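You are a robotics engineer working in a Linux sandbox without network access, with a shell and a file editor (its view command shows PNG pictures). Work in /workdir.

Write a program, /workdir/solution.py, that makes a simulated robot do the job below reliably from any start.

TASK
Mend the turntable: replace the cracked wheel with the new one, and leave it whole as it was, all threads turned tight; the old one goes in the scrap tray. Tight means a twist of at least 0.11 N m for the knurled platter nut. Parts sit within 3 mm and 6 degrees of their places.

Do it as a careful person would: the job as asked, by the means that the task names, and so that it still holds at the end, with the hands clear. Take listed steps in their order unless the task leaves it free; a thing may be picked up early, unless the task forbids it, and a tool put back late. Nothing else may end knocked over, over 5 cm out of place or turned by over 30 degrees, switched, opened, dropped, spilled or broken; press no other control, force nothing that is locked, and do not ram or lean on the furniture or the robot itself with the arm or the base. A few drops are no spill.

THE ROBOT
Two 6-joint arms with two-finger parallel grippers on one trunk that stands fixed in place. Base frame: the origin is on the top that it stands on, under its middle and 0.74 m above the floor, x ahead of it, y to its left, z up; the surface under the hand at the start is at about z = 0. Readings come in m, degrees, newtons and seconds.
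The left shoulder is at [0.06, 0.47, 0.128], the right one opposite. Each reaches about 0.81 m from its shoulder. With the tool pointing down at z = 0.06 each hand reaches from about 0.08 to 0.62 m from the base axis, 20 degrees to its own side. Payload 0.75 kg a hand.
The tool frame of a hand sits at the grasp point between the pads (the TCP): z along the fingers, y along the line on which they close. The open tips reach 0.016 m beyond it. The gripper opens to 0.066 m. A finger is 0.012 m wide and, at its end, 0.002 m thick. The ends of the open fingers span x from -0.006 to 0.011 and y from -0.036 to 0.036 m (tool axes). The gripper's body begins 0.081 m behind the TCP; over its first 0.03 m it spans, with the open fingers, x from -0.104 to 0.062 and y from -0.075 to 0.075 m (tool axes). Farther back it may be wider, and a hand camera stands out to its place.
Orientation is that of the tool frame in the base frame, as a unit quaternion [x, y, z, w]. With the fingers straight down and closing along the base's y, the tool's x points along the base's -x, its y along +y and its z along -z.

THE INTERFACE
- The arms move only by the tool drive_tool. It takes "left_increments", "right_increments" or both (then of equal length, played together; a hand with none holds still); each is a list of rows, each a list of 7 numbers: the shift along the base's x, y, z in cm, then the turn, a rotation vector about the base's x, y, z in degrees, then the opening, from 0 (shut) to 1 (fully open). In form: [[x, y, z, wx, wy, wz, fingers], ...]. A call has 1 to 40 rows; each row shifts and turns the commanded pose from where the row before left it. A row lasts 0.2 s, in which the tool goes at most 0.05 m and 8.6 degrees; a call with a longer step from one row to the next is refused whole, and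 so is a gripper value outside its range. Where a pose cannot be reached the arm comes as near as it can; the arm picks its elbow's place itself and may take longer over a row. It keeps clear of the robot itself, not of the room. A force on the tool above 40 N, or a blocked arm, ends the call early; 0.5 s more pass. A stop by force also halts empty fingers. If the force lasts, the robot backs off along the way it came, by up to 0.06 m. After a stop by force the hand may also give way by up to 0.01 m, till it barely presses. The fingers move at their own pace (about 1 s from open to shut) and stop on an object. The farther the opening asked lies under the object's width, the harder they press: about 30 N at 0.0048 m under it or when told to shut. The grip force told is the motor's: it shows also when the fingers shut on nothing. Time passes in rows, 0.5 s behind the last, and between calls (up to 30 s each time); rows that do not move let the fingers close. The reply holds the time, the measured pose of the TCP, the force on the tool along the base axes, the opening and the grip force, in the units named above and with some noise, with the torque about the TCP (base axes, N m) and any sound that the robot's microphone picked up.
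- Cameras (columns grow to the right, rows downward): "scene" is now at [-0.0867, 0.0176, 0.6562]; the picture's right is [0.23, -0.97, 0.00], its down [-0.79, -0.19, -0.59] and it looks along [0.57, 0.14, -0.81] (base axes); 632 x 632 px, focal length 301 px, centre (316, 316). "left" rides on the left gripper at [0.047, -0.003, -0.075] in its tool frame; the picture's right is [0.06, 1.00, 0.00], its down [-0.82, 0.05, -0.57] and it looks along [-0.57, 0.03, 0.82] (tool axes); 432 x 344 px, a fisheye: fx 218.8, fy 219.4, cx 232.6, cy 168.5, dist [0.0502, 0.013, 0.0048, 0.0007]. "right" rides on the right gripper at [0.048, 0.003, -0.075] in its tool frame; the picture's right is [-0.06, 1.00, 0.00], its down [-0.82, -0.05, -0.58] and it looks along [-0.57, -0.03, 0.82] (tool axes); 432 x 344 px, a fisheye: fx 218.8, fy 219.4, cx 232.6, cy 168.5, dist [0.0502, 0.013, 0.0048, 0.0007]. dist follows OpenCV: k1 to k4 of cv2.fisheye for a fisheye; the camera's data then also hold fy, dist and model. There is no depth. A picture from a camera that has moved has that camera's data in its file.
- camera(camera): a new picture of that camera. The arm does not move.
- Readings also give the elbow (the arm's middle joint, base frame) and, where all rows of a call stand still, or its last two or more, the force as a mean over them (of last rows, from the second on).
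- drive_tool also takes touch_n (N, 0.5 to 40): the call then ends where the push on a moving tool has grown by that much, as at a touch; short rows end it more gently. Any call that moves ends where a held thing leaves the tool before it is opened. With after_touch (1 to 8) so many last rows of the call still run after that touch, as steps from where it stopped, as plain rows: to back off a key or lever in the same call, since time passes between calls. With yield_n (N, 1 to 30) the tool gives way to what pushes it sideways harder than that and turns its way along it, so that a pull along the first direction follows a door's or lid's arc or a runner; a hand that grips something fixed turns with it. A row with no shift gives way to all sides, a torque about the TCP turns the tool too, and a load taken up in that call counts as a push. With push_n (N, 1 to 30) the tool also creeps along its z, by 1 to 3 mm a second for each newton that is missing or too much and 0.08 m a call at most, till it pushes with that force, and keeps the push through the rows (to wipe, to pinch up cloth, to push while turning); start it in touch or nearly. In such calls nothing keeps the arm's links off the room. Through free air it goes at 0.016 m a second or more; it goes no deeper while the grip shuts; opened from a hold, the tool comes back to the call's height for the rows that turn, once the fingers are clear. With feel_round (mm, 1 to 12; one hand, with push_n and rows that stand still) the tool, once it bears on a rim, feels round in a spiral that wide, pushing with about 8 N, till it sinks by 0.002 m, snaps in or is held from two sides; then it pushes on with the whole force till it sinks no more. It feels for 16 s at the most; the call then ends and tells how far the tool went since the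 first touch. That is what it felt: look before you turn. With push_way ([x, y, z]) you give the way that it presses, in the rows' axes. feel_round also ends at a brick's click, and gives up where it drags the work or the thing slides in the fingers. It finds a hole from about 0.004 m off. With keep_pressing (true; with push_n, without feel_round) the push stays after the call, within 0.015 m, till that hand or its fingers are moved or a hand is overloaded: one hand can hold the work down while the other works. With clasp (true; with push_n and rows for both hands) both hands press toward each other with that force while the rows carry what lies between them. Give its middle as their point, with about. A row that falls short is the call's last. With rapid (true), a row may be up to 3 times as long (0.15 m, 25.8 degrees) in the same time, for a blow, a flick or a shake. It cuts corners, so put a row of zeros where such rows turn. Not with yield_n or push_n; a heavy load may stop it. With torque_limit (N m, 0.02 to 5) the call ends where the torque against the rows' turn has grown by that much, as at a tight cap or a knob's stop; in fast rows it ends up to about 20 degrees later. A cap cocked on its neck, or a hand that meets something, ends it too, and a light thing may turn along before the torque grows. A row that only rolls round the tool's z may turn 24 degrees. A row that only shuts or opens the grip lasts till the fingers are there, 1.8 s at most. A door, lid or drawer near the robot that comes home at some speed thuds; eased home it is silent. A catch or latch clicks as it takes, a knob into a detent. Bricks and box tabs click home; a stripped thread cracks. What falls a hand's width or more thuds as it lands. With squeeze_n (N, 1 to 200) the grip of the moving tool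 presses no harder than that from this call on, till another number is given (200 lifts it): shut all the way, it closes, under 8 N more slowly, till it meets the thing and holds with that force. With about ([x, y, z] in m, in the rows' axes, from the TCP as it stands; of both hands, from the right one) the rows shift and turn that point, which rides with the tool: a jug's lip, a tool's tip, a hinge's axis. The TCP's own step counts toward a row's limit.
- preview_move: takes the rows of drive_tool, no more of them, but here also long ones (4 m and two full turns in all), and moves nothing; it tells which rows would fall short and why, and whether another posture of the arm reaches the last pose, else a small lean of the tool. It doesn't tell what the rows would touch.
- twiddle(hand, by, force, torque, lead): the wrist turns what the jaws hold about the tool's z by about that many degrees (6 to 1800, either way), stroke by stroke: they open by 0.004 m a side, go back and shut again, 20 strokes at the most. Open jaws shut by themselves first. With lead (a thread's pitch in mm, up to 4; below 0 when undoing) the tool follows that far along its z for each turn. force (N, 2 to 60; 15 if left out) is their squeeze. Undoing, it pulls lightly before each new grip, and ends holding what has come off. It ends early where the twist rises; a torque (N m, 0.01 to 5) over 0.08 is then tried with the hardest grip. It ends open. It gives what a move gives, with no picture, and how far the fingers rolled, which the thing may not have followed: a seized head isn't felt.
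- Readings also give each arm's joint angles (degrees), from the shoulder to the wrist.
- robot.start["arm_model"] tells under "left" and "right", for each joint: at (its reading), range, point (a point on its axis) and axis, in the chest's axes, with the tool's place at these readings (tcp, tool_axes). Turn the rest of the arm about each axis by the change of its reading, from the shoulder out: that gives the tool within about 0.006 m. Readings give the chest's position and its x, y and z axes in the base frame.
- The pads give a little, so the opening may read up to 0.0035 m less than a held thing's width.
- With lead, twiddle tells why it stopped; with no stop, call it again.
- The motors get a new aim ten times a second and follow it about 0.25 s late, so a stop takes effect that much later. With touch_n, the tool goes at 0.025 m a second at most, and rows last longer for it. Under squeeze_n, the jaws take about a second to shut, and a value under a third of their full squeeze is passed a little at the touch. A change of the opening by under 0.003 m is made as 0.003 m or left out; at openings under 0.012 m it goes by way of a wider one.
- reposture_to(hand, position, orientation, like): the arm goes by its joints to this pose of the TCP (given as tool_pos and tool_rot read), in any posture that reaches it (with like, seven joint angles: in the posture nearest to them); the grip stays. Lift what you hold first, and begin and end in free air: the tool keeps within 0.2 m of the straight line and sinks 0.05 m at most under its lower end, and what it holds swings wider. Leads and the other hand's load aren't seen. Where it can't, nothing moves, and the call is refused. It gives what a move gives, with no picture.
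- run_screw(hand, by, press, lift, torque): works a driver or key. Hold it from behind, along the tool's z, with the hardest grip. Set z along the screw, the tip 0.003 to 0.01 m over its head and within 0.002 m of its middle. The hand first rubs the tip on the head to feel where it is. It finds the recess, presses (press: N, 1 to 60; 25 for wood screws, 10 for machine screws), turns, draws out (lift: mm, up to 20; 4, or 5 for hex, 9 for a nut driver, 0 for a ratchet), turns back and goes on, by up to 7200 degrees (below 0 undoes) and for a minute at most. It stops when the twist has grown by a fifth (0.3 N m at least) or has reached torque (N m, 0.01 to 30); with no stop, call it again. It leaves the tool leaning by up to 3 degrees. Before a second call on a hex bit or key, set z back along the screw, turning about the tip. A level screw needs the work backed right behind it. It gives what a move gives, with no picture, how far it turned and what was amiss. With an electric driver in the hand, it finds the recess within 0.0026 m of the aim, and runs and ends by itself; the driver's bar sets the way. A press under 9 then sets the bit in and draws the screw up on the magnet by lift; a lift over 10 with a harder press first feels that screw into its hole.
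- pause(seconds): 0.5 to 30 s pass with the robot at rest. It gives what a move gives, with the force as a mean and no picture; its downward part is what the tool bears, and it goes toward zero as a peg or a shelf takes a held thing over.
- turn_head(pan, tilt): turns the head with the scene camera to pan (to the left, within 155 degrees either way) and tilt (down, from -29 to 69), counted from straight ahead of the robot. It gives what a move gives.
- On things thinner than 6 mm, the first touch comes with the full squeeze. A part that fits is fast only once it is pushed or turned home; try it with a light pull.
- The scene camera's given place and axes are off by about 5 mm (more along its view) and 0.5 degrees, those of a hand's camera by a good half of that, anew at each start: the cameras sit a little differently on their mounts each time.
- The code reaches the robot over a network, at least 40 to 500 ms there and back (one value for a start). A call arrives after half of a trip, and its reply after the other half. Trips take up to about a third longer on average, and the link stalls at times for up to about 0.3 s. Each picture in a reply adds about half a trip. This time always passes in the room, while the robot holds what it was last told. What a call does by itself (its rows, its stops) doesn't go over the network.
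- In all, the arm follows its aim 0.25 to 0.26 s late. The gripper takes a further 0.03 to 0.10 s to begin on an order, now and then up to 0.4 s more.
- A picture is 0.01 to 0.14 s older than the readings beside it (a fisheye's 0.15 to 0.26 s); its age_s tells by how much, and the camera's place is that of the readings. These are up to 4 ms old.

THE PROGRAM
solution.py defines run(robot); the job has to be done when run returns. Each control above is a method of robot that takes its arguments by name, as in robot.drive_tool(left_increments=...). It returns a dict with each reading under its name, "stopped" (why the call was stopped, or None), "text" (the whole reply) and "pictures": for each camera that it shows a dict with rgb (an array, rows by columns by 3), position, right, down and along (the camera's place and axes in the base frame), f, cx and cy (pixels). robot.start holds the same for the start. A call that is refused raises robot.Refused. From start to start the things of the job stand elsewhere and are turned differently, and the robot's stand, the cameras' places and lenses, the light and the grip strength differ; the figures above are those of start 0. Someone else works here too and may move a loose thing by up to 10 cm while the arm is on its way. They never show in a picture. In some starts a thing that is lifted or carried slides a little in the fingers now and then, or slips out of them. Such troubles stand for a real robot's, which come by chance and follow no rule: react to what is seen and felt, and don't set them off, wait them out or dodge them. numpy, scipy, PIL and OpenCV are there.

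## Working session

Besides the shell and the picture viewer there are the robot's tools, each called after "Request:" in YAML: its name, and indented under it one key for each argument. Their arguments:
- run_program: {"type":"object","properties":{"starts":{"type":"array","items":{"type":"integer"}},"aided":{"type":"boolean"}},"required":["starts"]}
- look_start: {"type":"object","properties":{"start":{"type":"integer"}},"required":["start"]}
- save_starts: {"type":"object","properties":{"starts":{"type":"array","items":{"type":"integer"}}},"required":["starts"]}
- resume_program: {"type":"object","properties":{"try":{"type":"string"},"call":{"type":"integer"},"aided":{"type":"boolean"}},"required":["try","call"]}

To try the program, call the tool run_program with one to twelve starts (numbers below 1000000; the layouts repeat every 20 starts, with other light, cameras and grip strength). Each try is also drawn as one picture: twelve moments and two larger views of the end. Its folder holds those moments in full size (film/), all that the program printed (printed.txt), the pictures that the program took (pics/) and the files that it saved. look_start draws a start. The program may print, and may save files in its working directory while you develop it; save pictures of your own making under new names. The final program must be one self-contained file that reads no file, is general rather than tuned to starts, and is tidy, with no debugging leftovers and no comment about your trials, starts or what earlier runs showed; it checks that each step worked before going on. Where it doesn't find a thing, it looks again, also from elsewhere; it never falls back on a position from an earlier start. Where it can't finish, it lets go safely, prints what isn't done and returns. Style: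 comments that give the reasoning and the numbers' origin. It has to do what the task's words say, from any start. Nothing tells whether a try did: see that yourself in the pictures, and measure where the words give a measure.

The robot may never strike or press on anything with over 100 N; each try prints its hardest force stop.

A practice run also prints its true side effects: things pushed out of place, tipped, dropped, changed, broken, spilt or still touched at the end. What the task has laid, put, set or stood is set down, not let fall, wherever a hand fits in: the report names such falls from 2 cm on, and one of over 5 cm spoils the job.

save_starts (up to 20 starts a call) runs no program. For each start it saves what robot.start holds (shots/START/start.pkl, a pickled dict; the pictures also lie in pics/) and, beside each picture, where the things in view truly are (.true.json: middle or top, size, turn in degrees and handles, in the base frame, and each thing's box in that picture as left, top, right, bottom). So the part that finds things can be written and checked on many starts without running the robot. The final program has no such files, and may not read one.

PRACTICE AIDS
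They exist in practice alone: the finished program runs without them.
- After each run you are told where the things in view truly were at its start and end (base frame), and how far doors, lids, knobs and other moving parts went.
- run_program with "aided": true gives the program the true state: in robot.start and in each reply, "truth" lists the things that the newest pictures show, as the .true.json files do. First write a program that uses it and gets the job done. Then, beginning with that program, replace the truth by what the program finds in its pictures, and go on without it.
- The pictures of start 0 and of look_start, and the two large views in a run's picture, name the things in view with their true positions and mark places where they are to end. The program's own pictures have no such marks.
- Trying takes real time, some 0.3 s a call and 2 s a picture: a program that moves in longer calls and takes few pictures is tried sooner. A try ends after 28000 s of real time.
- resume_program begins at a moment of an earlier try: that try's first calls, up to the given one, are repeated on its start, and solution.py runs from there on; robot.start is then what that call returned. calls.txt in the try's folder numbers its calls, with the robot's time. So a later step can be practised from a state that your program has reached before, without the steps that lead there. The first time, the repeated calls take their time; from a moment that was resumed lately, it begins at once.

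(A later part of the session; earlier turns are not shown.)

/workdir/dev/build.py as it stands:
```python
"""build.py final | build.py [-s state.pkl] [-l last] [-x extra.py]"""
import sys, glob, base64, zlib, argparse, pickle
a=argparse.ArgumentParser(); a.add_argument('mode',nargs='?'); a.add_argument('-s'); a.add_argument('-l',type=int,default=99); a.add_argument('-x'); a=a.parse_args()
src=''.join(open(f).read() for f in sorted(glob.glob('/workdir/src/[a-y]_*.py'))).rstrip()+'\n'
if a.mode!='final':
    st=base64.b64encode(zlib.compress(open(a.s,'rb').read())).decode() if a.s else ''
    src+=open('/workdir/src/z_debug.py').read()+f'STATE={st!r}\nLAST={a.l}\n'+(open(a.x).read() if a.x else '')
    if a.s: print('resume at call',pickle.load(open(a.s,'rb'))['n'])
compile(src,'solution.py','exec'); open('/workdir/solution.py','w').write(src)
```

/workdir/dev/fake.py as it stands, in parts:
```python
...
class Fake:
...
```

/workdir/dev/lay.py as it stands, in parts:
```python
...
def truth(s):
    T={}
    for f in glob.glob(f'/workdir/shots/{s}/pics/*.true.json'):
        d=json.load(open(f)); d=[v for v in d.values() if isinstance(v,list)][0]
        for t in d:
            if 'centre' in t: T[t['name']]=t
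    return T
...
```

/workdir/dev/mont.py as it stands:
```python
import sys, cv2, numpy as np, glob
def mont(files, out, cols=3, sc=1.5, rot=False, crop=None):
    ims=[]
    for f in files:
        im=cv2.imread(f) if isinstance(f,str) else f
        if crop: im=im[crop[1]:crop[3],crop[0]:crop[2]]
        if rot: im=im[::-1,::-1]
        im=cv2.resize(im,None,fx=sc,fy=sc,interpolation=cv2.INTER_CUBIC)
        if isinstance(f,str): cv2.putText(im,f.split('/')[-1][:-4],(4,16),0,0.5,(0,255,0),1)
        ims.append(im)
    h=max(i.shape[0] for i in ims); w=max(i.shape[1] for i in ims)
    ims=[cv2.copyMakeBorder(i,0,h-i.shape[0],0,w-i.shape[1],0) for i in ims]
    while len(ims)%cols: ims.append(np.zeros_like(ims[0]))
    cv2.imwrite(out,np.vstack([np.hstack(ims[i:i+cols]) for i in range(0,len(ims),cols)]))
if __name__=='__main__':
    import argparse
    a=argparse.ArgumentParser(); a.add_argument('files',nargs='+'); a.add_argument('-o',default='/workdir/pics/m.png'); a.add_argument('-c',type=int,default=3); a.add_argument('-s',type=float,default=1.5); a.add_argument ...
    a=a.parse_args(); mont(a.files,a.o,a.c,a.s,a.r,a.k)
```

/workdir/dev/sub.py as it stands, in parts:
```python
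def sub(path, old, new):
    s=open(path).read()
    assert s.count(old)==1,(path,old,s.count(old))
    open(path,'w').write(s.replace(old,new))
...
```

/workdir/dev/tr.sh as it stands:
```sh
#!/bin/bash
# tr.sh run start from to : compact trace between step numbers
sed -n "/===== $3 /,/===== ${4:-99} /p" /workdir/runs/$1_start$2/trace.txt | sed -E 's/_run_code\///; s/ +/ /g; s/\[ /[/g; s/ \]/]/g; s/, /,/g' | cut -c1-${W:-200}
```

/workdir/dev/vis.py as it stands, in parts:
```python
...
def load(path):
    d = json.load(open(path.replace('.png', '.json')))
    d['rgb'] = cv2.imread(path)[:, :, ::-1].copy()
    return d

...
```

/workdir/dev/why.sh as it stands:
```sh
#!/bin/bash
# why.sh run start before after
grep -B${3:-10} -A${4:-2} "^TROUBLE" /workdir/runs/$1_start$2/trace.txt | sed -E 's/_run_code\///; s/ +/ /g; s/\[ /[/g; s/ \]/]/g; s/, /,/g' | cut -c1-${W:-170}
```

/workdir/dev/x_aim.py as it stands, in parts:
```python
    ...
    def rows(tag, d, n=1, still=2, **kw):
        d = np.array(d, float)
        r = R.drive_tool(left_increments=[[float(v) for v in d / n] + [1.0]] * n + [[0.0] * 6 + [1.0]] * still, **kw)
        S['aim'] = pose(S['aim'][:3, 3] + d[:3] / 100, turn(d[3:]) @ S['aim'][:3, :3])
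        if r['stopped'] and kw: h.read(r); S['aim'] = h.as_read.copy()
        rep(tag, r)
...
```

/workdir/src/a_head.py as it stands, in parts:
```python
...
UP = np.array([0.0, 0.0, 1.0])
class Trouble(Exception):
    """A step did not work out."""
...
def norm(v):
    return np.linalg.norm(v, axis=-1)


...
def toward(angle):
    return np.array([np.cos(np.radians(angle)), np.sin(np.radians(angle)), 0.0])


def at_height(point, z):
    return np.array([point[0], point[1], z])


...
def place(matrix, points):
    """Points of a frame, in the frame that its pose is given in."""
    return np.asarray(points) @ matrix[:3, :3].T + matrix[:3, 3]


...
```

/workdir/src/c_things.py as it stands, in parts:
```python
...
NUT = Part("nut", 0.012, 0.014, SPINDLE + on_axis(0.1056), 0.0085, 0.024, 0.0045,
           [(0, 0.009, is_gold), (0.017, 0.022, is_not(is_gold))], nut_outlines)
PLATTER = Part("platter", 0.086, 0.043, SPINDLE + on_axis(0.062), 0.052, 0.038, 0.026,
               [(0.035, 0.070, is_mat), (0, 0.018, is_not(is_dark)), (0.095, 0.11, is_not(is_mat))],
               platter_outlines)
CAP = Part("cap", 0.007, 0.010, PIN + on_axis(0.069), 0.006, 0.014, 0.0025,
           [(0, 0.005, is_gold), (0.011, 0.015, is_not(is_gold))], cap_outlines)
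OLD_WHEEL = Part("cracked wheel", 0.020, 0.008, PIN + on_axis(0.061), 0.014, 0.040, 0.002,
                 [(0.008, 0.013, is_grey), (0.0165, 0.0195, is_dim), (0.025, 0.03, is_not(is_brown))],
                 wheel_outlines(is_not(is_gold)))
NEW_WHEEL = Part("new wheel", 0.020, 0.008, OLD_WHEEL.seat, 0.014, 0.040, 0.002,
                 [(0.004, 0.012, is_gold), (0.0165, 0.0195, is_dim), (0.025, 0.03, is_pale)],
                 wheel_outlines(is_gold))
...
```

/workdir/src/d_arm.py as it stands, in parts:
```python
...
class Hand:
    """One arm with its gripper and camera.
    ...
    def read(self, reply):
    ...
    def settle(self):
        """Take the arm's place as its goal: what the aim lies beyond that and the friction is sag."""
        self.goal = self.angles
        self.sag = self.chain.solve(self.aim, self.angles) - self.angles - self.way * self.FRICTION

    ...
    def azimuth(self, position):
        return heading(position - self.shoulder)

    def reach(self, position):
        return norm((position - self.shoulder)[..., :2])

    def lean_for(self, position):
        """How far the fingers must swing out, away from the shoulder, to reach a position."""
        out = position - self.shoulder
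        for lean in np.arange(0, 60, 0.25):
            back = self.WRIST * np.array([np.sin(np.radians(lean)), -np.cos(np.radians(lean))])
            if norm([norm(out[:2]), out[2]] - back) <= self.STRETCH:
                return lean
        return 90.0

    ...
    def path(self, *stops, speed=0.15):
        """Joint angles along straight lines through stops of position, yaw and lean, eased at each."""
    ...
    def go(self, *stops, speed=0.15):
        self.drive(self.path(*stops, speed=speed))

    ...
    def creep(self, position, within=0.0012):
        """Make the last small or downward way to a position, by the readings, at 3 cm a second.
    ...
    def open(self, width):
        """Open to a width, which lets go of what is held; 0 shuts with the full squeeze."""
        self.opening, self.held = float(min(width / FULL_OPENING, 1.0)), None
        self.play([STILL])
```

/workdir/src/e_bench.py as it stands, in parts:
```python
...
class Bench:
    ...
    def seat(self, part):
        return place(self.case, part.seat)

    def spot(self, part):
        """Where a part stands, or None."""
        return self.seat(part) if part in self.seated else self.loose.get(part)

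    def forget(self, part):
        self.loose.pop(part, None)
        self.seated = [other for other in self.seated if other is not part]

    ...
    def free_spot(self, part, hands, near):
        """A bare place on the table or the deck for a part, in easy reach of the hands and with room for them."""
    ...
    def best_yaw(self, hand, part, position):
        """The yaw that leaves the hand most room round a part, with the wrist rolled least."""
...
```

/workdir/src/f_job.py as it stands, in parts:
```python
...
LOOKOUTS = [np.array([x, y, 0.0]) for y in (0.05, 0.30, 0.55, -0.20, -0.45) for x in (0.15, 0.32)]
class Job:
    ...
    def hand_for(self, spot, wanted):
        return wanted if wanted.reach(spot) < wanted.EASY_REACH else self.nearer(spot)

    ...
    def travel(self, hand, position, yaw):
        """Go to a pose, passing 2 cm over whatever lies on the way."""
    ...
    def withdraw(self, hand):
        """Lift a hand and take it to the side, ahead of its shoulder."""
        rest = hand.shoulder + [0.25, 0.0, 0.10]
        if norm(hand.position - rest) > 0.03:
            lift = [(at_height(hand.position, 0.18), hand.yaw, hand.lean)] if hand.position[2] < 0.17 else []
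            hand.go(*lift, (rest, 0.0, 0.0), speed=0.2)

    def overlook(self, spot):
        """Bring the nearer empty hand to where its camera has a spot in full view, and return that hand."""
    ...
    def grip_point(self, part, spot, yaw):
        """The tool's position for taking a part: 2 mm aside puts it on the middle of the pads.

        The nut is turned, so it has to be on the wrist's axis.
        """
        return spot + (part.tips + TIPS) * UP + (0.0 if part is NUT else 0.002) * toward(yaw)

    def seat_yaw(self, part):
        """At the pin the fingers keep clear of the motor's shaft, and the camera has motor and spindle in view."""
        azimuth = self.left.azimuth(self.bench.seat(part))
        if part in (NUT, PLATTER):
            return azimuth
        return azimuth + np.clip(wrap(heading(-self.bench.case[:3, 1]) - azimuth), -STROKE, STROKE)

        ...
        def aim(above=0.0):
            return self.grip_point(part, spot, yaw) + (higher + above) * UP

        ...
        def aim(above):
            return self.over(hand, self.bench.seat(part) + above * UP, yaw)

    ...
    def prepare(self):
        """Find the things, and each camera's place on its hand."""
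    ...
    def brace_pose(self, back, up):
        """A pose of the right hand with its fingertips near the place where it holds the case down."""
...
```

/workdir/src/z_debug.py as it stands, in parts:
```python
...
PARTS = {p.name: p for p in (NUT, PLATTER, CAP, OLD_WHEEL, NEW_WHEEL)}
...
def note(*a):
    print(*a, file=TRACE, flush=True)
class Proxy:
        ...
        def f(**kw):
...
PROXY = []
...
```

```bash
cd /workdir && cat dev/lay.py dev/sub.py dev/load.py; python3 dev/lay.py 2>&1 | head -40; python3 - <<'E'
import pickle
for s,i in ((2001,5),(2409,3)):
    d=pickle.load(open(f'/workdir/runs/019_start{s}/state_{i}.pkl','rb'))
    print(s,d['left']['shift'],d['left']['offsets'],d['right']['shift'],d['bench']['loose'])
E
```

```text
import json,glob,numpy as np
def truth(s):
    T={}
    for f in glob.glob(f'/workdir/shots/{s}/pics/*.true.json'):
        d=json.load(open(f)); d=[v for v in d.values() if isinstance(v,list)][0]
        for t in d:
            if 'centre' in t: T[t['name']]=t
    return T
if __name__=='__main__':
  L=np.array([.06,.47]);R=np.array([.06,-.47]); np.set_printoptions(precision=2,suppress=True)
  for s in range(20):
    T=truth(s)
    c=T['turntable case']; lf=T.get('service leaflet',dict(centre=[np.nan]*3,yaw=0)); n=np.array(c['centre'][:2])-.026*np.array([np.cos(np.radians(c['yaw'])),np.sin(np.radians(c['yaw']))]); g=lambda k:np.array(T[k]['centre'][:2]) if k in T else np.full(2,np.nan); w=g('new wheel'); tr=g('scrap tray')
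    y=np.radians(lf['yaw']); loc=lambda p: np.array([[np.cos(y),np.sin(y)],[-np.sin(y),np.cos(y)]])@(p-np.array(lf['centre'][:2]))+[0,.0965]
    D=lambda p:np.array([np.linalg.norm(p-L),np.linalg.norm(p-R)])
    print(s,c['centre'][:2],c['yaw'],D(n),'leaf',lf['centre'][:2],lf['yaw'],'nut',loc(n),'wheel',w,loc(w),D(w),'tray',tr,loc(tr),D(tr))
def sub(path, old, new):
    s=open(path).read()
    assert s.count(old)==1,(path,old,s.count(old))
    open(path,'w').write(s.replace(old,new))
def between(path, a, b, new):
    s=open(path).read(); i=s.index(a); j=s.index(b,i+1) if b else len(s)
    open(path,'w').write(s[:i]+new+s[j:])
A,B,C,D,E,F=['/workdir/src/'+n+'.py' for n in ('a_head','b_vision','c_things','d_arm','e_bench','f_job')]
import sys, glob, pickle, json
sys.path.insert(0,'/workdir/dev')
exec(''.join(open(f).read() for f in sorted(glob.glob('/workdir/src/[a-y]_*.py'))))
from mont import mont
np.set_printoptions(precision=2,suppress=True,linewidth=200)
def drawo(pic,cam,outs,sc=2,reach=None,im=None):
    if im is None: im=cv2.resize(np.clip(pic.rgb[:,:,::-1],0,255).astype(np.uint8),None,fx=sc,fy=sc,interpolation=cv2.INTER_CUBIC)
    for o in outs:
        for u in (pic.pixels(o.points,cam)+.5)*sc-.5:
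            if np.abs(u).max()<5000: cv2.circle(im,(int(round(u[0])),int(round(u[1]))),1,(255,0,255),-1)
        if reach:
            for u in (find_edges(pic,cam,o,reach)[1]+.5)*sc-.5: cv2.circle(im,(int(round(u[0])),int(round(u[1]))),1,(0,255,0),-1)
    return im
def loadpic(path):
    d=json.load(open(path.replace('.png','.json'))); d['rgb']=cv2.imread(path)[:,:,::-1].copy(); return d
0 [0.259, 0.189] -43.0 [0.32 0.7 ] leaf [0.666, 0.122] -104.0 nut [ 0.02 -0.34] wheel [ 0.23 -0.15] [ 0.37 -0.26] [0.65 0.36] tray [ 0.42 -0.11] [ 0.29 -0.09] [0.68 0.51]
1 [0.215, 0.178] -61.0 [0.3  0.69] leaf [0.503, 0.102] -92.0 nut [-0.09 -0.21] wheel [ 0.15 -0.07] [ 0.19 -0.25] [0.55 0.41] tray [ 0.28 -0.17] [ 0.27 -0.12] [0.67 0.37]
2 [0.258, 0.226] -87.0 [0.29 0.75] leaf [0.579, 0.154] -83.0 nut [-0.14 -0.21] wheel [ 0.19 -0.05] [ 0.15 -0.31] [0.54 0.44] tray [nan nan] [nan nan] [nan nan]
3 [0.389, 0.087] -84.0 [0.48 0.67] leaf [0.662, 0.108] -86.0 nut [-0.02 -0.18] wheel [ 0.17 -0.15] [ 0.23 -0.41] [0.63 0.34] tray [ 0.36 -0.17] [ 0.25 -0.23] [0.7  0.42]
4 [0.292, 0.24] -67.0 [0.3  0.77] leaf [nan, nan] 0 nut [nan nan] wheel [0.32 0.01] [nan nan] [0.53 0.54] tray [ 0.39 -0.16] [nan nan] [0.71 0.45]
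5 [0.26, 0.121] -85.0 [0.38 0.65] leaf [0.651, 0.155] -82.0 nut [-0.05 -0.29] wheel [ 0.26 -0.19] [ 0.29 -0.34] [0.69 0.34] tray [ 0.43 -0.1 ] [ 0.22 -0.16] [0.68 0.52]
6 [0.295, 0.064] -94.0 [0.45 0.61] leaf [0.602, -0.111] -90.0 nut [-0.2  -0.21] wheel [ 0.16 -0.18] [ 0.06 -0.34] [0.65 0.31] tray [ 0.33 -0.2 ] [ 0.09 -0.18] [0.72 0.38]
7 [0.184, 0.233] -73.0 [0.24 0.74] leaf [nan, nan] 0 nut [nan nan] wheel [ 0.16 -0.1 ] [nan nan] [0.58 0.38] tray [ 0.3  -0.11] [nan nan] [0.63 0.44]
8 [0.27, 0.054] -142.0 [0.46 0.59] leaf [0.591, 0.052] -92.0 nut [-0.01 -0.2 ] wheel [ 0.26 -0.29] [ 0.36 -0.22] [0.79 0.27] tray [ 0.38 -0.28] [ 0.34 -0.1 ] [0.82 0.37]
9 [0.343, 0.222] -79.0 [0.36 0.77] leaf [0.602, 0.214] -92.0 nut [-0.02 -0.17] wheel [0.32 0.02] [ 0.21 -0.18] [0.52 0.55] tray [ 0.44 -0.08] [ 0.3  -0.06] [0.67 0.54]
10 [0.361, 0.172] -52.0 [0.4  0.72] leaf [0.675, 0.055] -91.0 nut [-0.13 -0.24] wheel [ 0.17 -0.09] [ 0.15 -0.4 ] [0.57 0.4 ] tray [ 0.37 -0.21] [ 0.27 -0.2 ] [0.75 0.41]
11 [0.386, 0.093] -87.0 [0.48 0.67] leaf [0.645, -0.043] -87.0 nut [-0.18 -0.16] wheel [ 0.33 -0.13] [ 0.07 -0.22] [0.66 0.43] tray [ 0.18 -0.07] [-0.   -0.37] [0.55 0.42]
12 [0.274, 0.234] -123.0 [0.31 0.76] leaf [0.587, 0.222] -94.0 nut [-0.01 -0.2 ] wheel [ 0.14 -0.08] [ 0.33 -0.32] [0.56 0.4 ] tray [nan nan] [nan nan] [nan nan]
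13 [0.281, 0.156] -156.0 [0.39 0.68] leaf [0.596, 0.045] -99.0 nut [-0.07 -0.21] wheel [ 0.31 -0.07] [ 0.15 -0.17] [0.59 0.47] tray [ 0.34 -0.2 ] [ 0.29 -0.12] [0.73 0.39]
14 [0.219, 0.142] -103.0 [0.34 0.66] leaf [0.644, 0.123] -88.0 nut [-0.06 -0.32] wheel [ 0.29 -0.15] [ 0.27 -0.27] [0.66 0.39] tray [ 0.42 -0.11] [ 0.23 -0.14] [0.68 0.51]
15 [0.252, 0.259] -126.0 [0.28 0.78] leaf [0.58, 0.194] -83.0 nut [-0.12 -0.2 ] wheel [0.35 0.06] [ 0.11 -0.15] [0.5 0.6] tray [nan nan] [nan nan] [nan nan]
16 [0.18, 0.015] -95.0 [0.45 0.53] leaf [0.45, 0.112] -103.0 nut [ 0.13 -0.15] wheel [ 0.12 -0.19] [ 0.36 -0.16] [0.66 0.29] tray [ 0.3  -0.26] [0.4  0.04] [0.77 0.32]
17 [0.263, 0.265] -75.0 [0.27 0.79] leaf [0.562, 0.21] -85.0 nut [-0.11 -0.2 ] wheel [ 0.4  -0.01] [ 0.2  -0.08] [0.59 0.57] tray [ 0.28 -0.12] [ 0.31 -0.21] [0.63 0.41]
18 [0.248, 0.111] -65.0 [0.38 0.63] leaf [0.64, 0.113] -98.0 nut [ 0.03 -0.31] wheel [0.45 0.05] [ 0.09 -0.09] [0.57 0.65] tray [ 0.36 -0.17] [ 0.32 -0.14] [0.71 0.42]
19 [0.295, 0.174] -65.0 [0.35 0.7 ] leaf [0.619, 0.02] -76.0 nut [-0.25 -0.19] wheel [ 0.23 -0.17] [ 0.09 -0.33] [0.66 0.34] tray [ 0.35 -0.1 ] [ 0.05 -0.19] [0.63 0.47]
2001 [-0.00477759  0.01437792 -0.00011011] [-2.17149475e-05  3.80709716e-02  7.10936953e-02  2.45554730e+00
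 -6.02375777e-01  1.30346476e+00] [-0.01162373  0.01953831 -0.00334503] {'new wheel': array([ 0.14684753, -0.07683178,  0.        ]), 'nut': array([0.30445906, 0.39023227, 0.        ]), 'platter': array([0.35533063, 0.50967804, 0.        ]), 'cap': array([0.21051109, 0.27960371, 0.058     ]), 'cracked wheel': array([ 0.2616894 , -0.15488284,  0.004     ])}
2409 [-0.0039356  -0.01899332 -0.00025447] [ 5.15908769e-06  7.87917789e-02  5.06156591e-02 -2.81945920e+00
 -5.28430134e-01 -4.76219108e-01] [0. 0. 0.] {'new wheel': array([0.32271005, 0.00596115, 0.        ]), 'nut': array([0.31067093, 0.40461155, 0.        ]), 'platter': array([0.36367816, 0.52752374, 0.        ])}
```

```bash
cd /workdir && W=190 dev/why.sh 019 2102 22 40 | head -90
```

```text
 125 251.2 L let_go/rise/go n=6 p=[306.3 317.8 98.3] F=[0.2,-0.1,-4.6] Tz=0.02 w=30.0 q6=2.0 
 126 252.3 L set_down/let_go/anchor n=0 p=[306.3 317.7 98.5] F=[0.9,-0.8,-4.1] Tz=0.02 w=30.0 q6=2.0 
===== 4 scrap_wheel call 126
 127 253.9 L take/reach_round/open n=1 p=[306.2 317.5 99.7] F=[0.4,0.2,-3.3] Tz=-0.02 w=56.1 q6=1.9 
 128 262.9 L reach_round/travel/arrive n=40 p=[213.1 292.5 115.5] F=[0.2,-0.4,3.1] Tz=0.04 w=56.1 q6=-125.3 
 129 264.2 L travel/arrive/creep n=2 p=[212. 292.9 112.2] F=[0.3,-0.7,3.2] Tz=0.07 w=56.1 q6=-125.5 
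 creep miss [-0.15 0.29 0.09]
 130 cam left reach_round/see_part/see_case
 TRUTH wheel cap (0.301,0.313,0.063) 59.0 0
 fit 197 0.8 moved [0.58 0.16 0.5] [-0.09 -0.12 -0.09]
 case [265.13 227.98] -87.0 tool in case [-63.93 -48.7 112.3] tilt [0.29 -0.22] offs [0. -0.09 -0.05 2.87 -2.82 -0.25] shift [2.1 10.06 -0.13]
 part cracked wheel [214.73 289.1 61.] in tool [1.8 -0.04 51.29] dz -0.1
 131 267.4 L take/reach_round/creep n=6 p=[210.7 292.9 83.7] F=[0.7,-1.1,3.7] Tz=0.04 w=56.1 q6=-125.4 
 creep miss [0.7 -0.48 -0.68]
 132 cam left reach_round/see_part/see_case
 fit 160 0.66 moved [-1.29 0.11 -0.73] [-0.07 0.2 -0.16]
 case [265.13 227.98] -87.0 tool in case [-63.31 -50.14 83.08] tilt [-0.33 -0.15] offs [0. -0.08 -0.04 2.85 -2.76 -0.3] shift [1.93 8.83 -0.63]
 part cracked wheel [214.73 289.1 61.] in tool [3.09 -0.31 22.07] dz -0.6
 133 269.7 L take/reach_round/creep n=2 p=[212.2 293.1 78.8] F=[0.5,-0.2,3.5] Tz=0.05 w=56.1 q6=-125.5 
 creep miss [-0.48 0.17 0.84]
 134 271.8 L take/grip/open n=1 p=[211.5 293.2 78.2] F=[1.3,-2.4,4.3] Tz=-0.03 w=38.9 q6=-125.4 
 135 274.1 L take/rise/go n=6 p=[210.6 293.9 105.6] F=[1.0,-1.2,0.0] Tz=-0.02 w=0.0 q6=-125.0 stopped in row 6 (left hand): the held thing left the tool; the commanded pose is now the measur
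TROUBLE the cracked wheel has slipped out of the fingers ['scrap_wheel','fetch','take','rise','go','drive','play']
 -- recover
 136 275.7 L _recover/recover/relax n=3 p=[210.7 294. 104.2] F=[1.0,-0.8,3.5] Tz=0.02 w=0.0 q6=-125.4 
 137 277.1 L _recover/recover/open n=1 p=[210.4 294.2 103.2] F=[0.4,1.4,0.9] Tz=0.0 w=15.8 q6=-125.4 
 138 278.6 R _recover/recover/relax n=3 p=[308.2 -471. 229.2] F=[-2.1,0.3,-0.3] Tz=-0.01 w=66.0 q6=-0.2 
 139 279.8 R _recover/recover/open n=1 p=[308.2 -471. 229.2] F=[-3.0,0.1,-0.1] Tz=-0.03 w=66.0 q6=-0.2 
 140 280.9 R _recover/recover/anchor n=0 p=[308.7 -471. 229.2] F=[0.4,0.7,2.3] Tz=0.0 w=66.0 q6=-0.2 
 141 289.9 L recover/withdraw/go n=40 p=[298.6 470.4 221.3] F=[-3.7,-0.2,-3.4] Tz=-0.01 w=15.8 q6=3.1 
 142 291.1 L _recover/recover/anchor n=0 p=[300.2 473.3 221.] F=[2.0,-0.7,2.1] Tz=0.03 w=15.8 q6=2.5 
 143 cam scene _recover/recover/overview
 TRUTH cracked wheel (0.208,0.286,0.065) -91.0 0
 fit 126 0.5 moved [-2.38 -3.09 2.09] [-0. -0. 0.01]
 144 cam scene fetch/locate/overview
 145 294.7 R locate/overlook/open n=1 p=[308.7 -471. 229.1] F=[1.0,1.2,2.1] Tz=-0.01 w=66.0 q6=-0.2 
 146 298.1 R overlook/travel/arrive n=12 p=[370.5 -582.5 188.5] F=[0.6,-0.3,2.6] Tz=-0.03 w=66.0 q6=0.2 
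 147 300.4 R overlook/travel/arrive n=7 p=[368.4 -578.9 193.6] F=[-0.6,0.4,3.7] Tz=-0.02 w=66.0 q6=0.1 
 148 301.8 R travel/arrive/creep n=2 p=[368.4 -578.9 190.4] F=[0.0,-0.9,3.5] Tz=-0.02 w=66.0 q6=0.1 
 creep miss [0.17 0.32 -0.4]
 149 cam right fetch/locate/see_part
 fit 8 0.07 moved [-0.08 11.03 4.52] [0.05 -0.09 -0.]
 fit 8 0.07 moved [-1.48 3.3 1.49] [0.05 -0.05 -0.]
 fit 11 0.09 moved [-0.34 3.67 1.98] [-0. -0.12 -0.]
 fit 8 0.07 moved [4.81 0.46 0.22] [0.01 0.01 0.]
 fit 8 0.07 moved [5.95 -0.15 0.14] [0.01 0.02 -0.]
 fit 8 0.07 moved [5.81 1.11 0.42] [0.01 0.02 0.]
 fit 9 0.08 moved [-1.62 -14.36 -4.93] [0.02 -0.05 -0.]
 fit 0 0.0 moved [0. 0. 0.] [0. 0. 0.]
 fit 0 0.0 moved [0. 0. 0.] [0. 0. 0.]
 fit 0 0.0 moved [0. 0. 0.] [0. 0. 0.]
 fit 9 0.08 moved [-10.54 -4.41 -2.14] [0.02 0.05 -0.]
 fit 12 0.1 moved [-10.69 -2.39 -0.42] [-0.04 -0.11 0.]
 fit 9 0.08 moved [-12.14 -2.1 -1.98] [0. 0.06 0.]
 part cracked wheel
 150 305.2 R overlook/withdraw/go n=7 p=[308.1 -471.1 230.1] F=[5.2,-0.1,1.6] Tz=-0.01 w=66.0 q6=-0.3 
 151 307.0 L locate/overlook/open n=1 p=[300.3 473.3 221.] F=[-0.3,-0.1,-0.4] Tz=-0.01 w=66.0 q6=2.5 
 152 311.1 L overlook/travel/arrive n=16 p=[189.6 325. 193.7] F=[-0.2,0.1,3.2] Tz=0.02 w=66.0 q6=1.9 
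 153 312.5 L travel/arrive/creep n=2 p=[190.6 324.1 189.9] F=[0.5,0.4,3.6] Tz=-0.01 w=66.0 q6=2.0 
 creep miss [0.66 0.42 0.76]
 154 cam left fetch/locate/see_part
 fit 93 0.79 moved [-0.74 -0.22 0.3] [-0.23 0.17 0.]
 part cracked wheel [214.9 289.14 61.] in tool [-38.44 -1.47 128.24] dz -0.6
```

```bash
cd /workdir && python3 - <<'E'
import sys; sys.path.insert(0,'dev')
from sub import *
sub(D,'''        return norm((position - self.shoulder)[..., :2])
''','''        return norm((position - self.shift - self.shoulder)[..., :2])
''')
sub(D,'''        out = position - self.shoulder
        for lean in np.arange(0, 60, 0.25):
            back = self.WRIST * np.array([np.sin(np.radians(lean)), -np.cos(np.radians(lean))])
            if norm([norm(out[:2]), out[2]] - back) <= self.STRETCH:
''','''        out = np.array([self.reach(position), (position - self.shift - self.shoulder)[2]])
        for lean in np.arange(0, 60, 0.25):
            back = self.WRIST * np.array([np.sin(np.radians(lean)), -np.cos(np.radians(lean))])
            if norm(out - back) <= self.STRETCH:
''')
E
cat > dev/reach.py <<'E'
exec(open('/workdir/dev/fake.py').read().split("if __name__")[0])
from lay import truth
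import multiprocessing as mp
def one(a):
    i,seed=a; rng=np.random.default_rng(seed); bad=[]
    R=Fake(i); j=Job(R); Hand.calibrate=lambda s:None
    j.prepare(); b=j.bench; L,Rh=j.hands
    for h in j.hands:
        h.shift=np.r_[rng.choice([-.02,.02,0],2),rng.uniform(-.008,.008)]; h.offsets=rng.normal(0,[0,.4,.4,2.5,2,2.5])
    T=truth(i); leans={}
    def t(name,f):
        try: f()
        except (Trouble,AssertionError) as e: bad.append((name,str(e)))
        for h in j.hands:
            if np.abs(h.angles[5])>170: bad.append((name,'roll',h.angles[5]))
    def park(p,near,hands=None):
        b.forget(p); s=b.free_spot(p,hands or [L],near); b.loose[p]=s
        for h in hands or [L]:
            g=j.grip_point(p,s,0); j.travel(h,g+.02*UP,b.best_yaw(h,p,g)); h.creep(g); leans[p.name+h.side[0]]=h.lean_for(g)
    t('nut',lambda:j.travel(L,b.spot(NUT)+0.075*UP,j.seat_yaw(NUT)))
    t('pn',lambda:park(NUT,(b.seat(NUT)+L.shoulder+[.25,0,0])/2))
    t('pl',lambda:j.travel(L,j.grip_point(PLATTER,b.seat(PLATTER)+.067*UP,0),j.seat_yaw(PLATTER)))
    t('pp',lambda:park(PLATTER,L.shoulder+[.28,0,0]))
    def brace():
        j.withdraw(L); m=b.case[:3,3]; yaw=Rh.azimuth(m); j.travel(Rh,m-0.13*toward(yaw)+0.19*UP,yaw)
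        Rh.go(j.brace_pose(.07,.06)); Rh.go(j.brace_pose(0.02, 0.05), j.brace_pose(0.0, 0.03), j.brace_pose(0.0, 0.008)); leans['brace']=Rh.lean; leans['bl']=Rh.lean_for(Rh.position)
        Rh.go(j.brace_pose(0,-.015)); Rh.go(j.brace_pose(0.0, 0.03), j.brace_pose(0.02, 0.05), j.brace_pose(0.07, 0.07)); j.withdraw(Rh)
    t('brace',brace)
    t('cap',lambda:j.travel(L,j.grip_point(CAP,b.seat(CAP),0),j.seat_yaw(CAP)))
    t('pc',lambda:park(CAP,place(b.case,[-.085,.05,0])))
    t('old',lambda:park(OLD_WHEEL,np.array([.26,0,0]),j.hands))
    if b.tray is not None:
        h=j.hand_for(b.tray[:3,3],L); t('tray',lambda:j.travel(h,b.tray[:3,3]+.09*UP,h.azimuth(b.tray[:3,3]))); leans['tray']=h.lean_for(b.tray[:3,3]+.02*UP)
    w=at_height(T['new wheel']['centre'],0)+np.r_[rng.uniform(-.07,.07,2),0]; h=j.hand_for(w,L); g=j.grip_point(NEW_WHEEL,w,0); leans['wheel']=h.lean_for(g)
    t('wheel',lambda:(j.withdraw(h),j.travel(h,g+.03*UP,b.best_yaw(h,NEW_WHEEL,g))))
    for s in LOOKOUTS+[w]: t('look',lambda:j.overlook(s))
    return i,bad,{k:v for k,v in leans.items() if v>0}
if __name__=='__main__':
    with mp.Pool(4) as p:
        for r in p.imap(one,[(i,k*20+i) for k in range(3) for i in range(20)]): print(*r)
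E
nproc; time OMP_NUM_THREADS=1 python3 dev/reach.py 2>&1 | cut -c1-200
```

```text
2
0 [] {'brace': 33.0}
1 [] {'brace': 33.0}
2 [] {'brace': 33.0, 'bl': np.float64(26.75)}
3 [] {'brace': 33.0}
4 [] {'brace': 33.0, 'bl': np.float64(22.75)}
5 [] {'brace': 33.0}
6 [] {'brace': 33.0}
7 [] {'brace': 33.0, 'bl': np.float64(17.75)}
8 [] {'brace': 33.0}
9 [] {'brace': np.float64(34.5), 'bl': np.float64(33.5)}
10 [] {'brace': 33.0, 'bl': np.float64(9.5)}
11 [] {'brace': 33.0}
12 [] {'brace': np.float64(38.0), 'bl': np.float64(36.5)}
13 [] {'brace': 33.0, 'bl': np.float64(15.5)}
14 [] {'brace': 33.0}
15 [] {'brace': np.float64(35.0), 'bl': np.float64(34.25)}
16 [] {'brace': 33.0}
17 [] {'brace': np.float64(39.75), 'bl': np.float64(38.0)}
18 [] {'brace': 33.0, 'wheel': np.float64(0.25)}
19 [] {'brace': 33.0, 'bl': np.float64(14.0)}
0 [] {'brace': 33.0, 'bl': np.float64(4.75)}
1 [] {'brace': 33.0}
2 [] {'brace': 33.0, 'bl': np.float64(29.25)}
3 [] {'brace': 33.0}
4 [] {'brace': 33.0, 'bl': np.float64(21.0)}
5 [] {'brace': 33.0}
6 [] {'brace': 33.0}
7 [] {'brace': 33.0, 'bl': np.float64(22.75)}
8 [] {'brace': 33.0}
9 [] {'brace': 33.0, 'bl': np.float64(29.75)}
10 [] {'brace': 33.0, 'bl': np.float64(10.0)}
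11 [] {'brace': 33.0}
12 [] {'brace': np.float64(35.0), 'bl': np.float64(35.0)}
13 [] {'brace': 33.0, 'bl': np.float64(19.5)}
14 [] {'brace': 33.0}
15 [] {'brace': np.float64(40.0), 'bl': np.float64(38.25)}
16 [] {'brace': 33.0}
17 [] {'brace': np.float64(39.75), 'bl': np.float64(38.25)}
18 [] {'brace': 33.0, 'wheel': np.float64(3.0)}
19 [] {'brace': 33.0, 'bl': np.float64(7.25)}
0 [] {'brace': 33.0}
1 [] {'brace': 33.0}
2 [] {'brace': 33.0, 'bl': np.float64(27.0)}
3 [] {'brace': 33.0}
4 [] {'brace': 33.0, 'bl': np.float64(21.25)}
5 [] {'brace': 33.0}
6 [] {'brace': 33.0}
7 [] {'brace': 33.0, 'bl': np.float64(12.5)}
8 [] {'brace': 33.0}
9 [] {'brace': 33.0, 'bl': np.float64(23.25)}
10 [] {'brace': 33.0, 'bl': np.float64(10.25)}
11 [] {'brace': 33.0}
12 [] {'brace': np.float64(44.5), 'bl': np.float64(42.0)}
13 [] {'brace': 33.0, 'bl': np.float64(15.75)}
14 [] {'brace': 33.0, 'bl': np.float64(1.25)}
15 [] {'brace': np.float64(48.75), 'bl': np.float64(45.75)}
16 [] {'brace': 33.0}
17 [] {'brace': np.float64(38.25), 'bl': np.float64(36.75)}
18 [] {'brace': 33.0}
19 [] {'brace': 33.0, 'bl': np.float64(14.0)}
real	1m12.799s
user	2m22.404s
sys	0m1.194s
```

```bash
cd /workdir && W=190 dev/tr.sh 019 2916 4 5 | tail -42
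```

```text
 case [183. 14.4] -95.1 tool in case [-63.52 -49.6 83.45] tilt [0.38 -0.4] offs [0. -0.08 -0.09 -3.84 -2.37 -4.37] shift [-17.06 6.45 -0.06]
 part cracked wheel [141.72 82.02 61.] in tool [2.66 -0.32 22.43] dz -0.1
 182 324.9 R take/reach_round/creep n=2 p=[141.6 69.6 78.1] F=[0.6,6.9,3.1] Tz=0.04 w=56.3 q6=-90.8 
 creep miss [0.53 -0.03 0.41]
 183 326.6 R take/grip/open n=1 p=[141.6 68.6 76.6] F=[-0.8,0.0,1.2] Tz=0.01 w=38.8 q6=-90.8 
 184 328.4 R take/rise/go n=6 p=[141. 67.6 100.] F=[0.8,1.6,-4.2] Tz=-0.01 w=38.8 q6=-90.6 
 185 cam right logged/scrap_wheel/fetch
 TRUTH cracked wheel (0.139,0.08,0.088) -98.0 0
 fit 79 0.79 moved [-0.04 0.11 -0.22] [-0.24 -1.3 0.]
 held True cracked wheel [2.34 -0.05 15.83] tilt [1.48 0.61] off seat [2.15 -0.56 23.68]
 186 337.2 R scrap_wheel/travel/arrive n=40 p=[299.4 -257. 121.4] F=[0.5,0.1,2.1] Tz=0.04 w=38.8 q6=23.4 
 187 339.0 R scrap_wheel/travel/arrive n=6 p=[302.8 -257.3 100.7] F=[0.8,0.3,3.0] Tz=0.01 w=38.8 q6=23.5 
 188 340.2 R travel/arrive/creep n=3 p=[297.6 -258.5 89.] F=[-0.7,-0.7,1.5] Tz=-0.05 w=38.8 q6=23.5 
 creep miss [1.06 -0.03 0.78]
 189 cam right logged/scrap_wheel/see_tray
 TRUTH cracked wheel (0.297,-0.255,0.076) 107.0 2
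 fit 67 0.76 moved [-5.52 -2.4 -0.27] [-0.43 0.02 -0.03]
 190 342.8 R set_down/travel/arrive n=9 p=[304.3 -262.7 45.] F=[1.1,0.7,2.4] Tz=-0.02 w=38.8 q6=22.3 
 191 344.0 R travel/arrive/creep n=3 p=[301.5 -264.9 38.3] F=[-0.8,0.0,1.5] Tz=0.04 w=38.8 q6=22.3 
 creep miss [-0.39 0.62 1.25]
 192 cam right logged/scrap_wheel/set_down
 TRUTH cracked wheel (0.299,-0.26,0.026) 108.0 2
 fit 67 0.67 moved [-0.03 -0. -0.21] [0.19 -2.07 -0.]
 held True cracked wheel [2.33 -0.04 15.65] tilt [2.21 0.11] off seat [329.52 184.11 -38.08]
 193 345.4 R scrap_wheel/set_down/creep n=3 p=[301.6 -265.2 28.1] F=[1.5,0.2,3.6] Tz=0.01 w=38.8 q6=22.3 
 creep miss [-0.37 0.78 -0.71]
 194 346.4 R scrap_wheel/set_down/press n=2 p=[299.6 -263.9 25.5] F=[1.2,0.7,2.8] Tz=-0.02 w=38.8 q6=22.4 
 195 347.5 R scrap_wheel/set_down/press n=2 p=[299.8 -263.6 24.6] F=[0.1,0.8,2.4] Tz=-0.03 w=38.8 q6=22.5 
 196 348.5 R scrap_wheel/set_down/press n=2 p=[300.3 -263.2 22.9] F=[1.4,1.3,2.7] Tz=-0.02 w=38.8 q6=22.5 
 197 349.5 R scrap_wheel/set_down/press n=2 p=[300.3 -263.3 21.2] F=[-0.4,0.6,6.2] Tz=0.01 w=38.8 q6=22.5 
 198 350.5 R scrap_wheel/set_down/press n=2 p=[300.4 -263.1 21.] F=[-1.3,-2.1,11.6] Tz=0.07 w=38.8 q6=22.2 
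 press True at [296.72 -259.17 21.34] goal [297.69 -260.78 18.39]
 199 351.7 R set_down/let_go/relax n=3 p=[300.4 -263. 20.9] F=[3.9,2.3,2.4] Tz=0.04 w=38.8 q6=22.1 
 200 352.7 R set_down/let_go/open n=1 p=[300.6 -263. 21.] F=[3.6,1.8,-0.2] Tz=0.02 w=55.6 q6=22.2 
 201 354.5 R let_go/rise/go n=6 p=[298.1 -263.2 42.5] F=[0.5,-0.1,-5.1] Tz=-0.02 w=55.6 q6=22.9 
 202 355.3 R set_down/let_go/anchor n=0 p=[298.3 -262.6 43.] F=[-0.7,-1.2,-3.1] Tz=-0.02 w=55.6 q6=22.9 
 203 cam right logged/scrap_wheel/see_part
 TRUTH cracked wheel (0.295,-0.251,0.008) 108.0 0
 TRUTH scrap tray (0.298,-0.252,0.011) 110.0 0
 fit 74 0.63 moved [-0.59 -1.47 -2.9] [-0.35 -0.15 -0.]
 part cracked wheel [290.77 -253.25 4.] in tool [1.93 7.05 37.72] dz -1.6
===== 5 fit_wheel call 203
```

```bash
cd /workdir && cat > dev/x_inject.py <<'E'
# dev only: let go of parts on purpose / spoil beliefs, to test the recovery
PLAN = {}
def plan(job):
    if not PLAN:
        rng = np.random.default_rng(int(abs(job.robot.start['left_force'][0] * 1e3 + job.robot.start['left_tool_pos'][0] * 1e5 + job.robot.start['right_torque'][1] * 1e6)))
        PLAN['rng'] = rng
        drops = [('nut', 1), ('cap', 1), ('cap', 2), ('nut', 2), ('new wheel', 1)]
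        PLAN['drop'] = {drops[k]: rng.uniform(0.02, 0.05) for k in rng.choice(5, 2, replace=False, p=[.25, .25, .2, .2, .1])}
        PLAN['move'] = ['nut', 'cap', 'platter', 'tray', 'case'][rng.integers(5)]
        PLAN['lifts'] = {}
        note('PLAN', PLAN['drop'], PLAN['move']); print('PLAN', PLAN['drop'], PLAN['move'])
    return PLAN
_grip = Job.grip
def grip2(j, hand, part, spot):
    _grip(j, hand, part, spot); hand.z0 = hand.aim[2, 3]
    hand.key = (part.name, 1 if part in j.bench.seated or part is NEW_WHEEL else 2)
Job.grip = grip2
_play = Hand.play
def play2(h, rows, **o):
    job = PROXY[0].job
    if h.held and not o and job is not None:
        p = plan(job); height = p['drop'].get(getattr(h, 'key', None))
        if height is not None:
            z = h.aim[2, 3] + np.cumsum([r[2] for r in rows]) - h.z0
            xy = np.cumsum([norm(r[:2]) for r in rows])
            if z.max() > height or (z.max() > 0.018 and xy[-1] > 0.03):
                k = int(np.argmax((z > height) | (xy > 0.03))); del p['drop'][h.key]
                _play(h, rows[:k + 1]); part = h.held
                note('INJECT drop', h.key, round(z[k] * 1000)); h.open(part.width + 0.008); h.open(0); h.settle()
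                raise Trouble(f'the {part.name} has slipped out of the fingers')
    return _play(h, rows, **o)
Hand.play = play2
def spoil(name, step):
    f = getattr(Job, step)
    def w(j):
        p = plan(j)
        if p['move'] == name:
            p['move'] = None; d = toward(p['rng'].uniform(0, 360)) * p['rng'].uniform(0.04, 0.10); b = j.bench
            note('INJECT move', name, d * 1000)
            if name == 'tray':
                if b.tray is not None: b.tray[:3, 3] += d
            elif name == 'case': b.case[:3, 3] += d * 0.5
            else:
                s = b.loose[PARTS[name]] + d; b.loose[PARTS[name]] = s
        return f(j)
    w.__name__ = step; setattr(Job, step, w)
spoil('nut', 'start_nut'); spoil('cap', 'fit_cap'); spoil('platter', 'fit_platter'); spoil('tray', 'scrap_wheel'); spoil('case', 'remove_nut')
E
python3 dev/build.py -x dev/x_inject.py && echo ok
```

```text
ok
```

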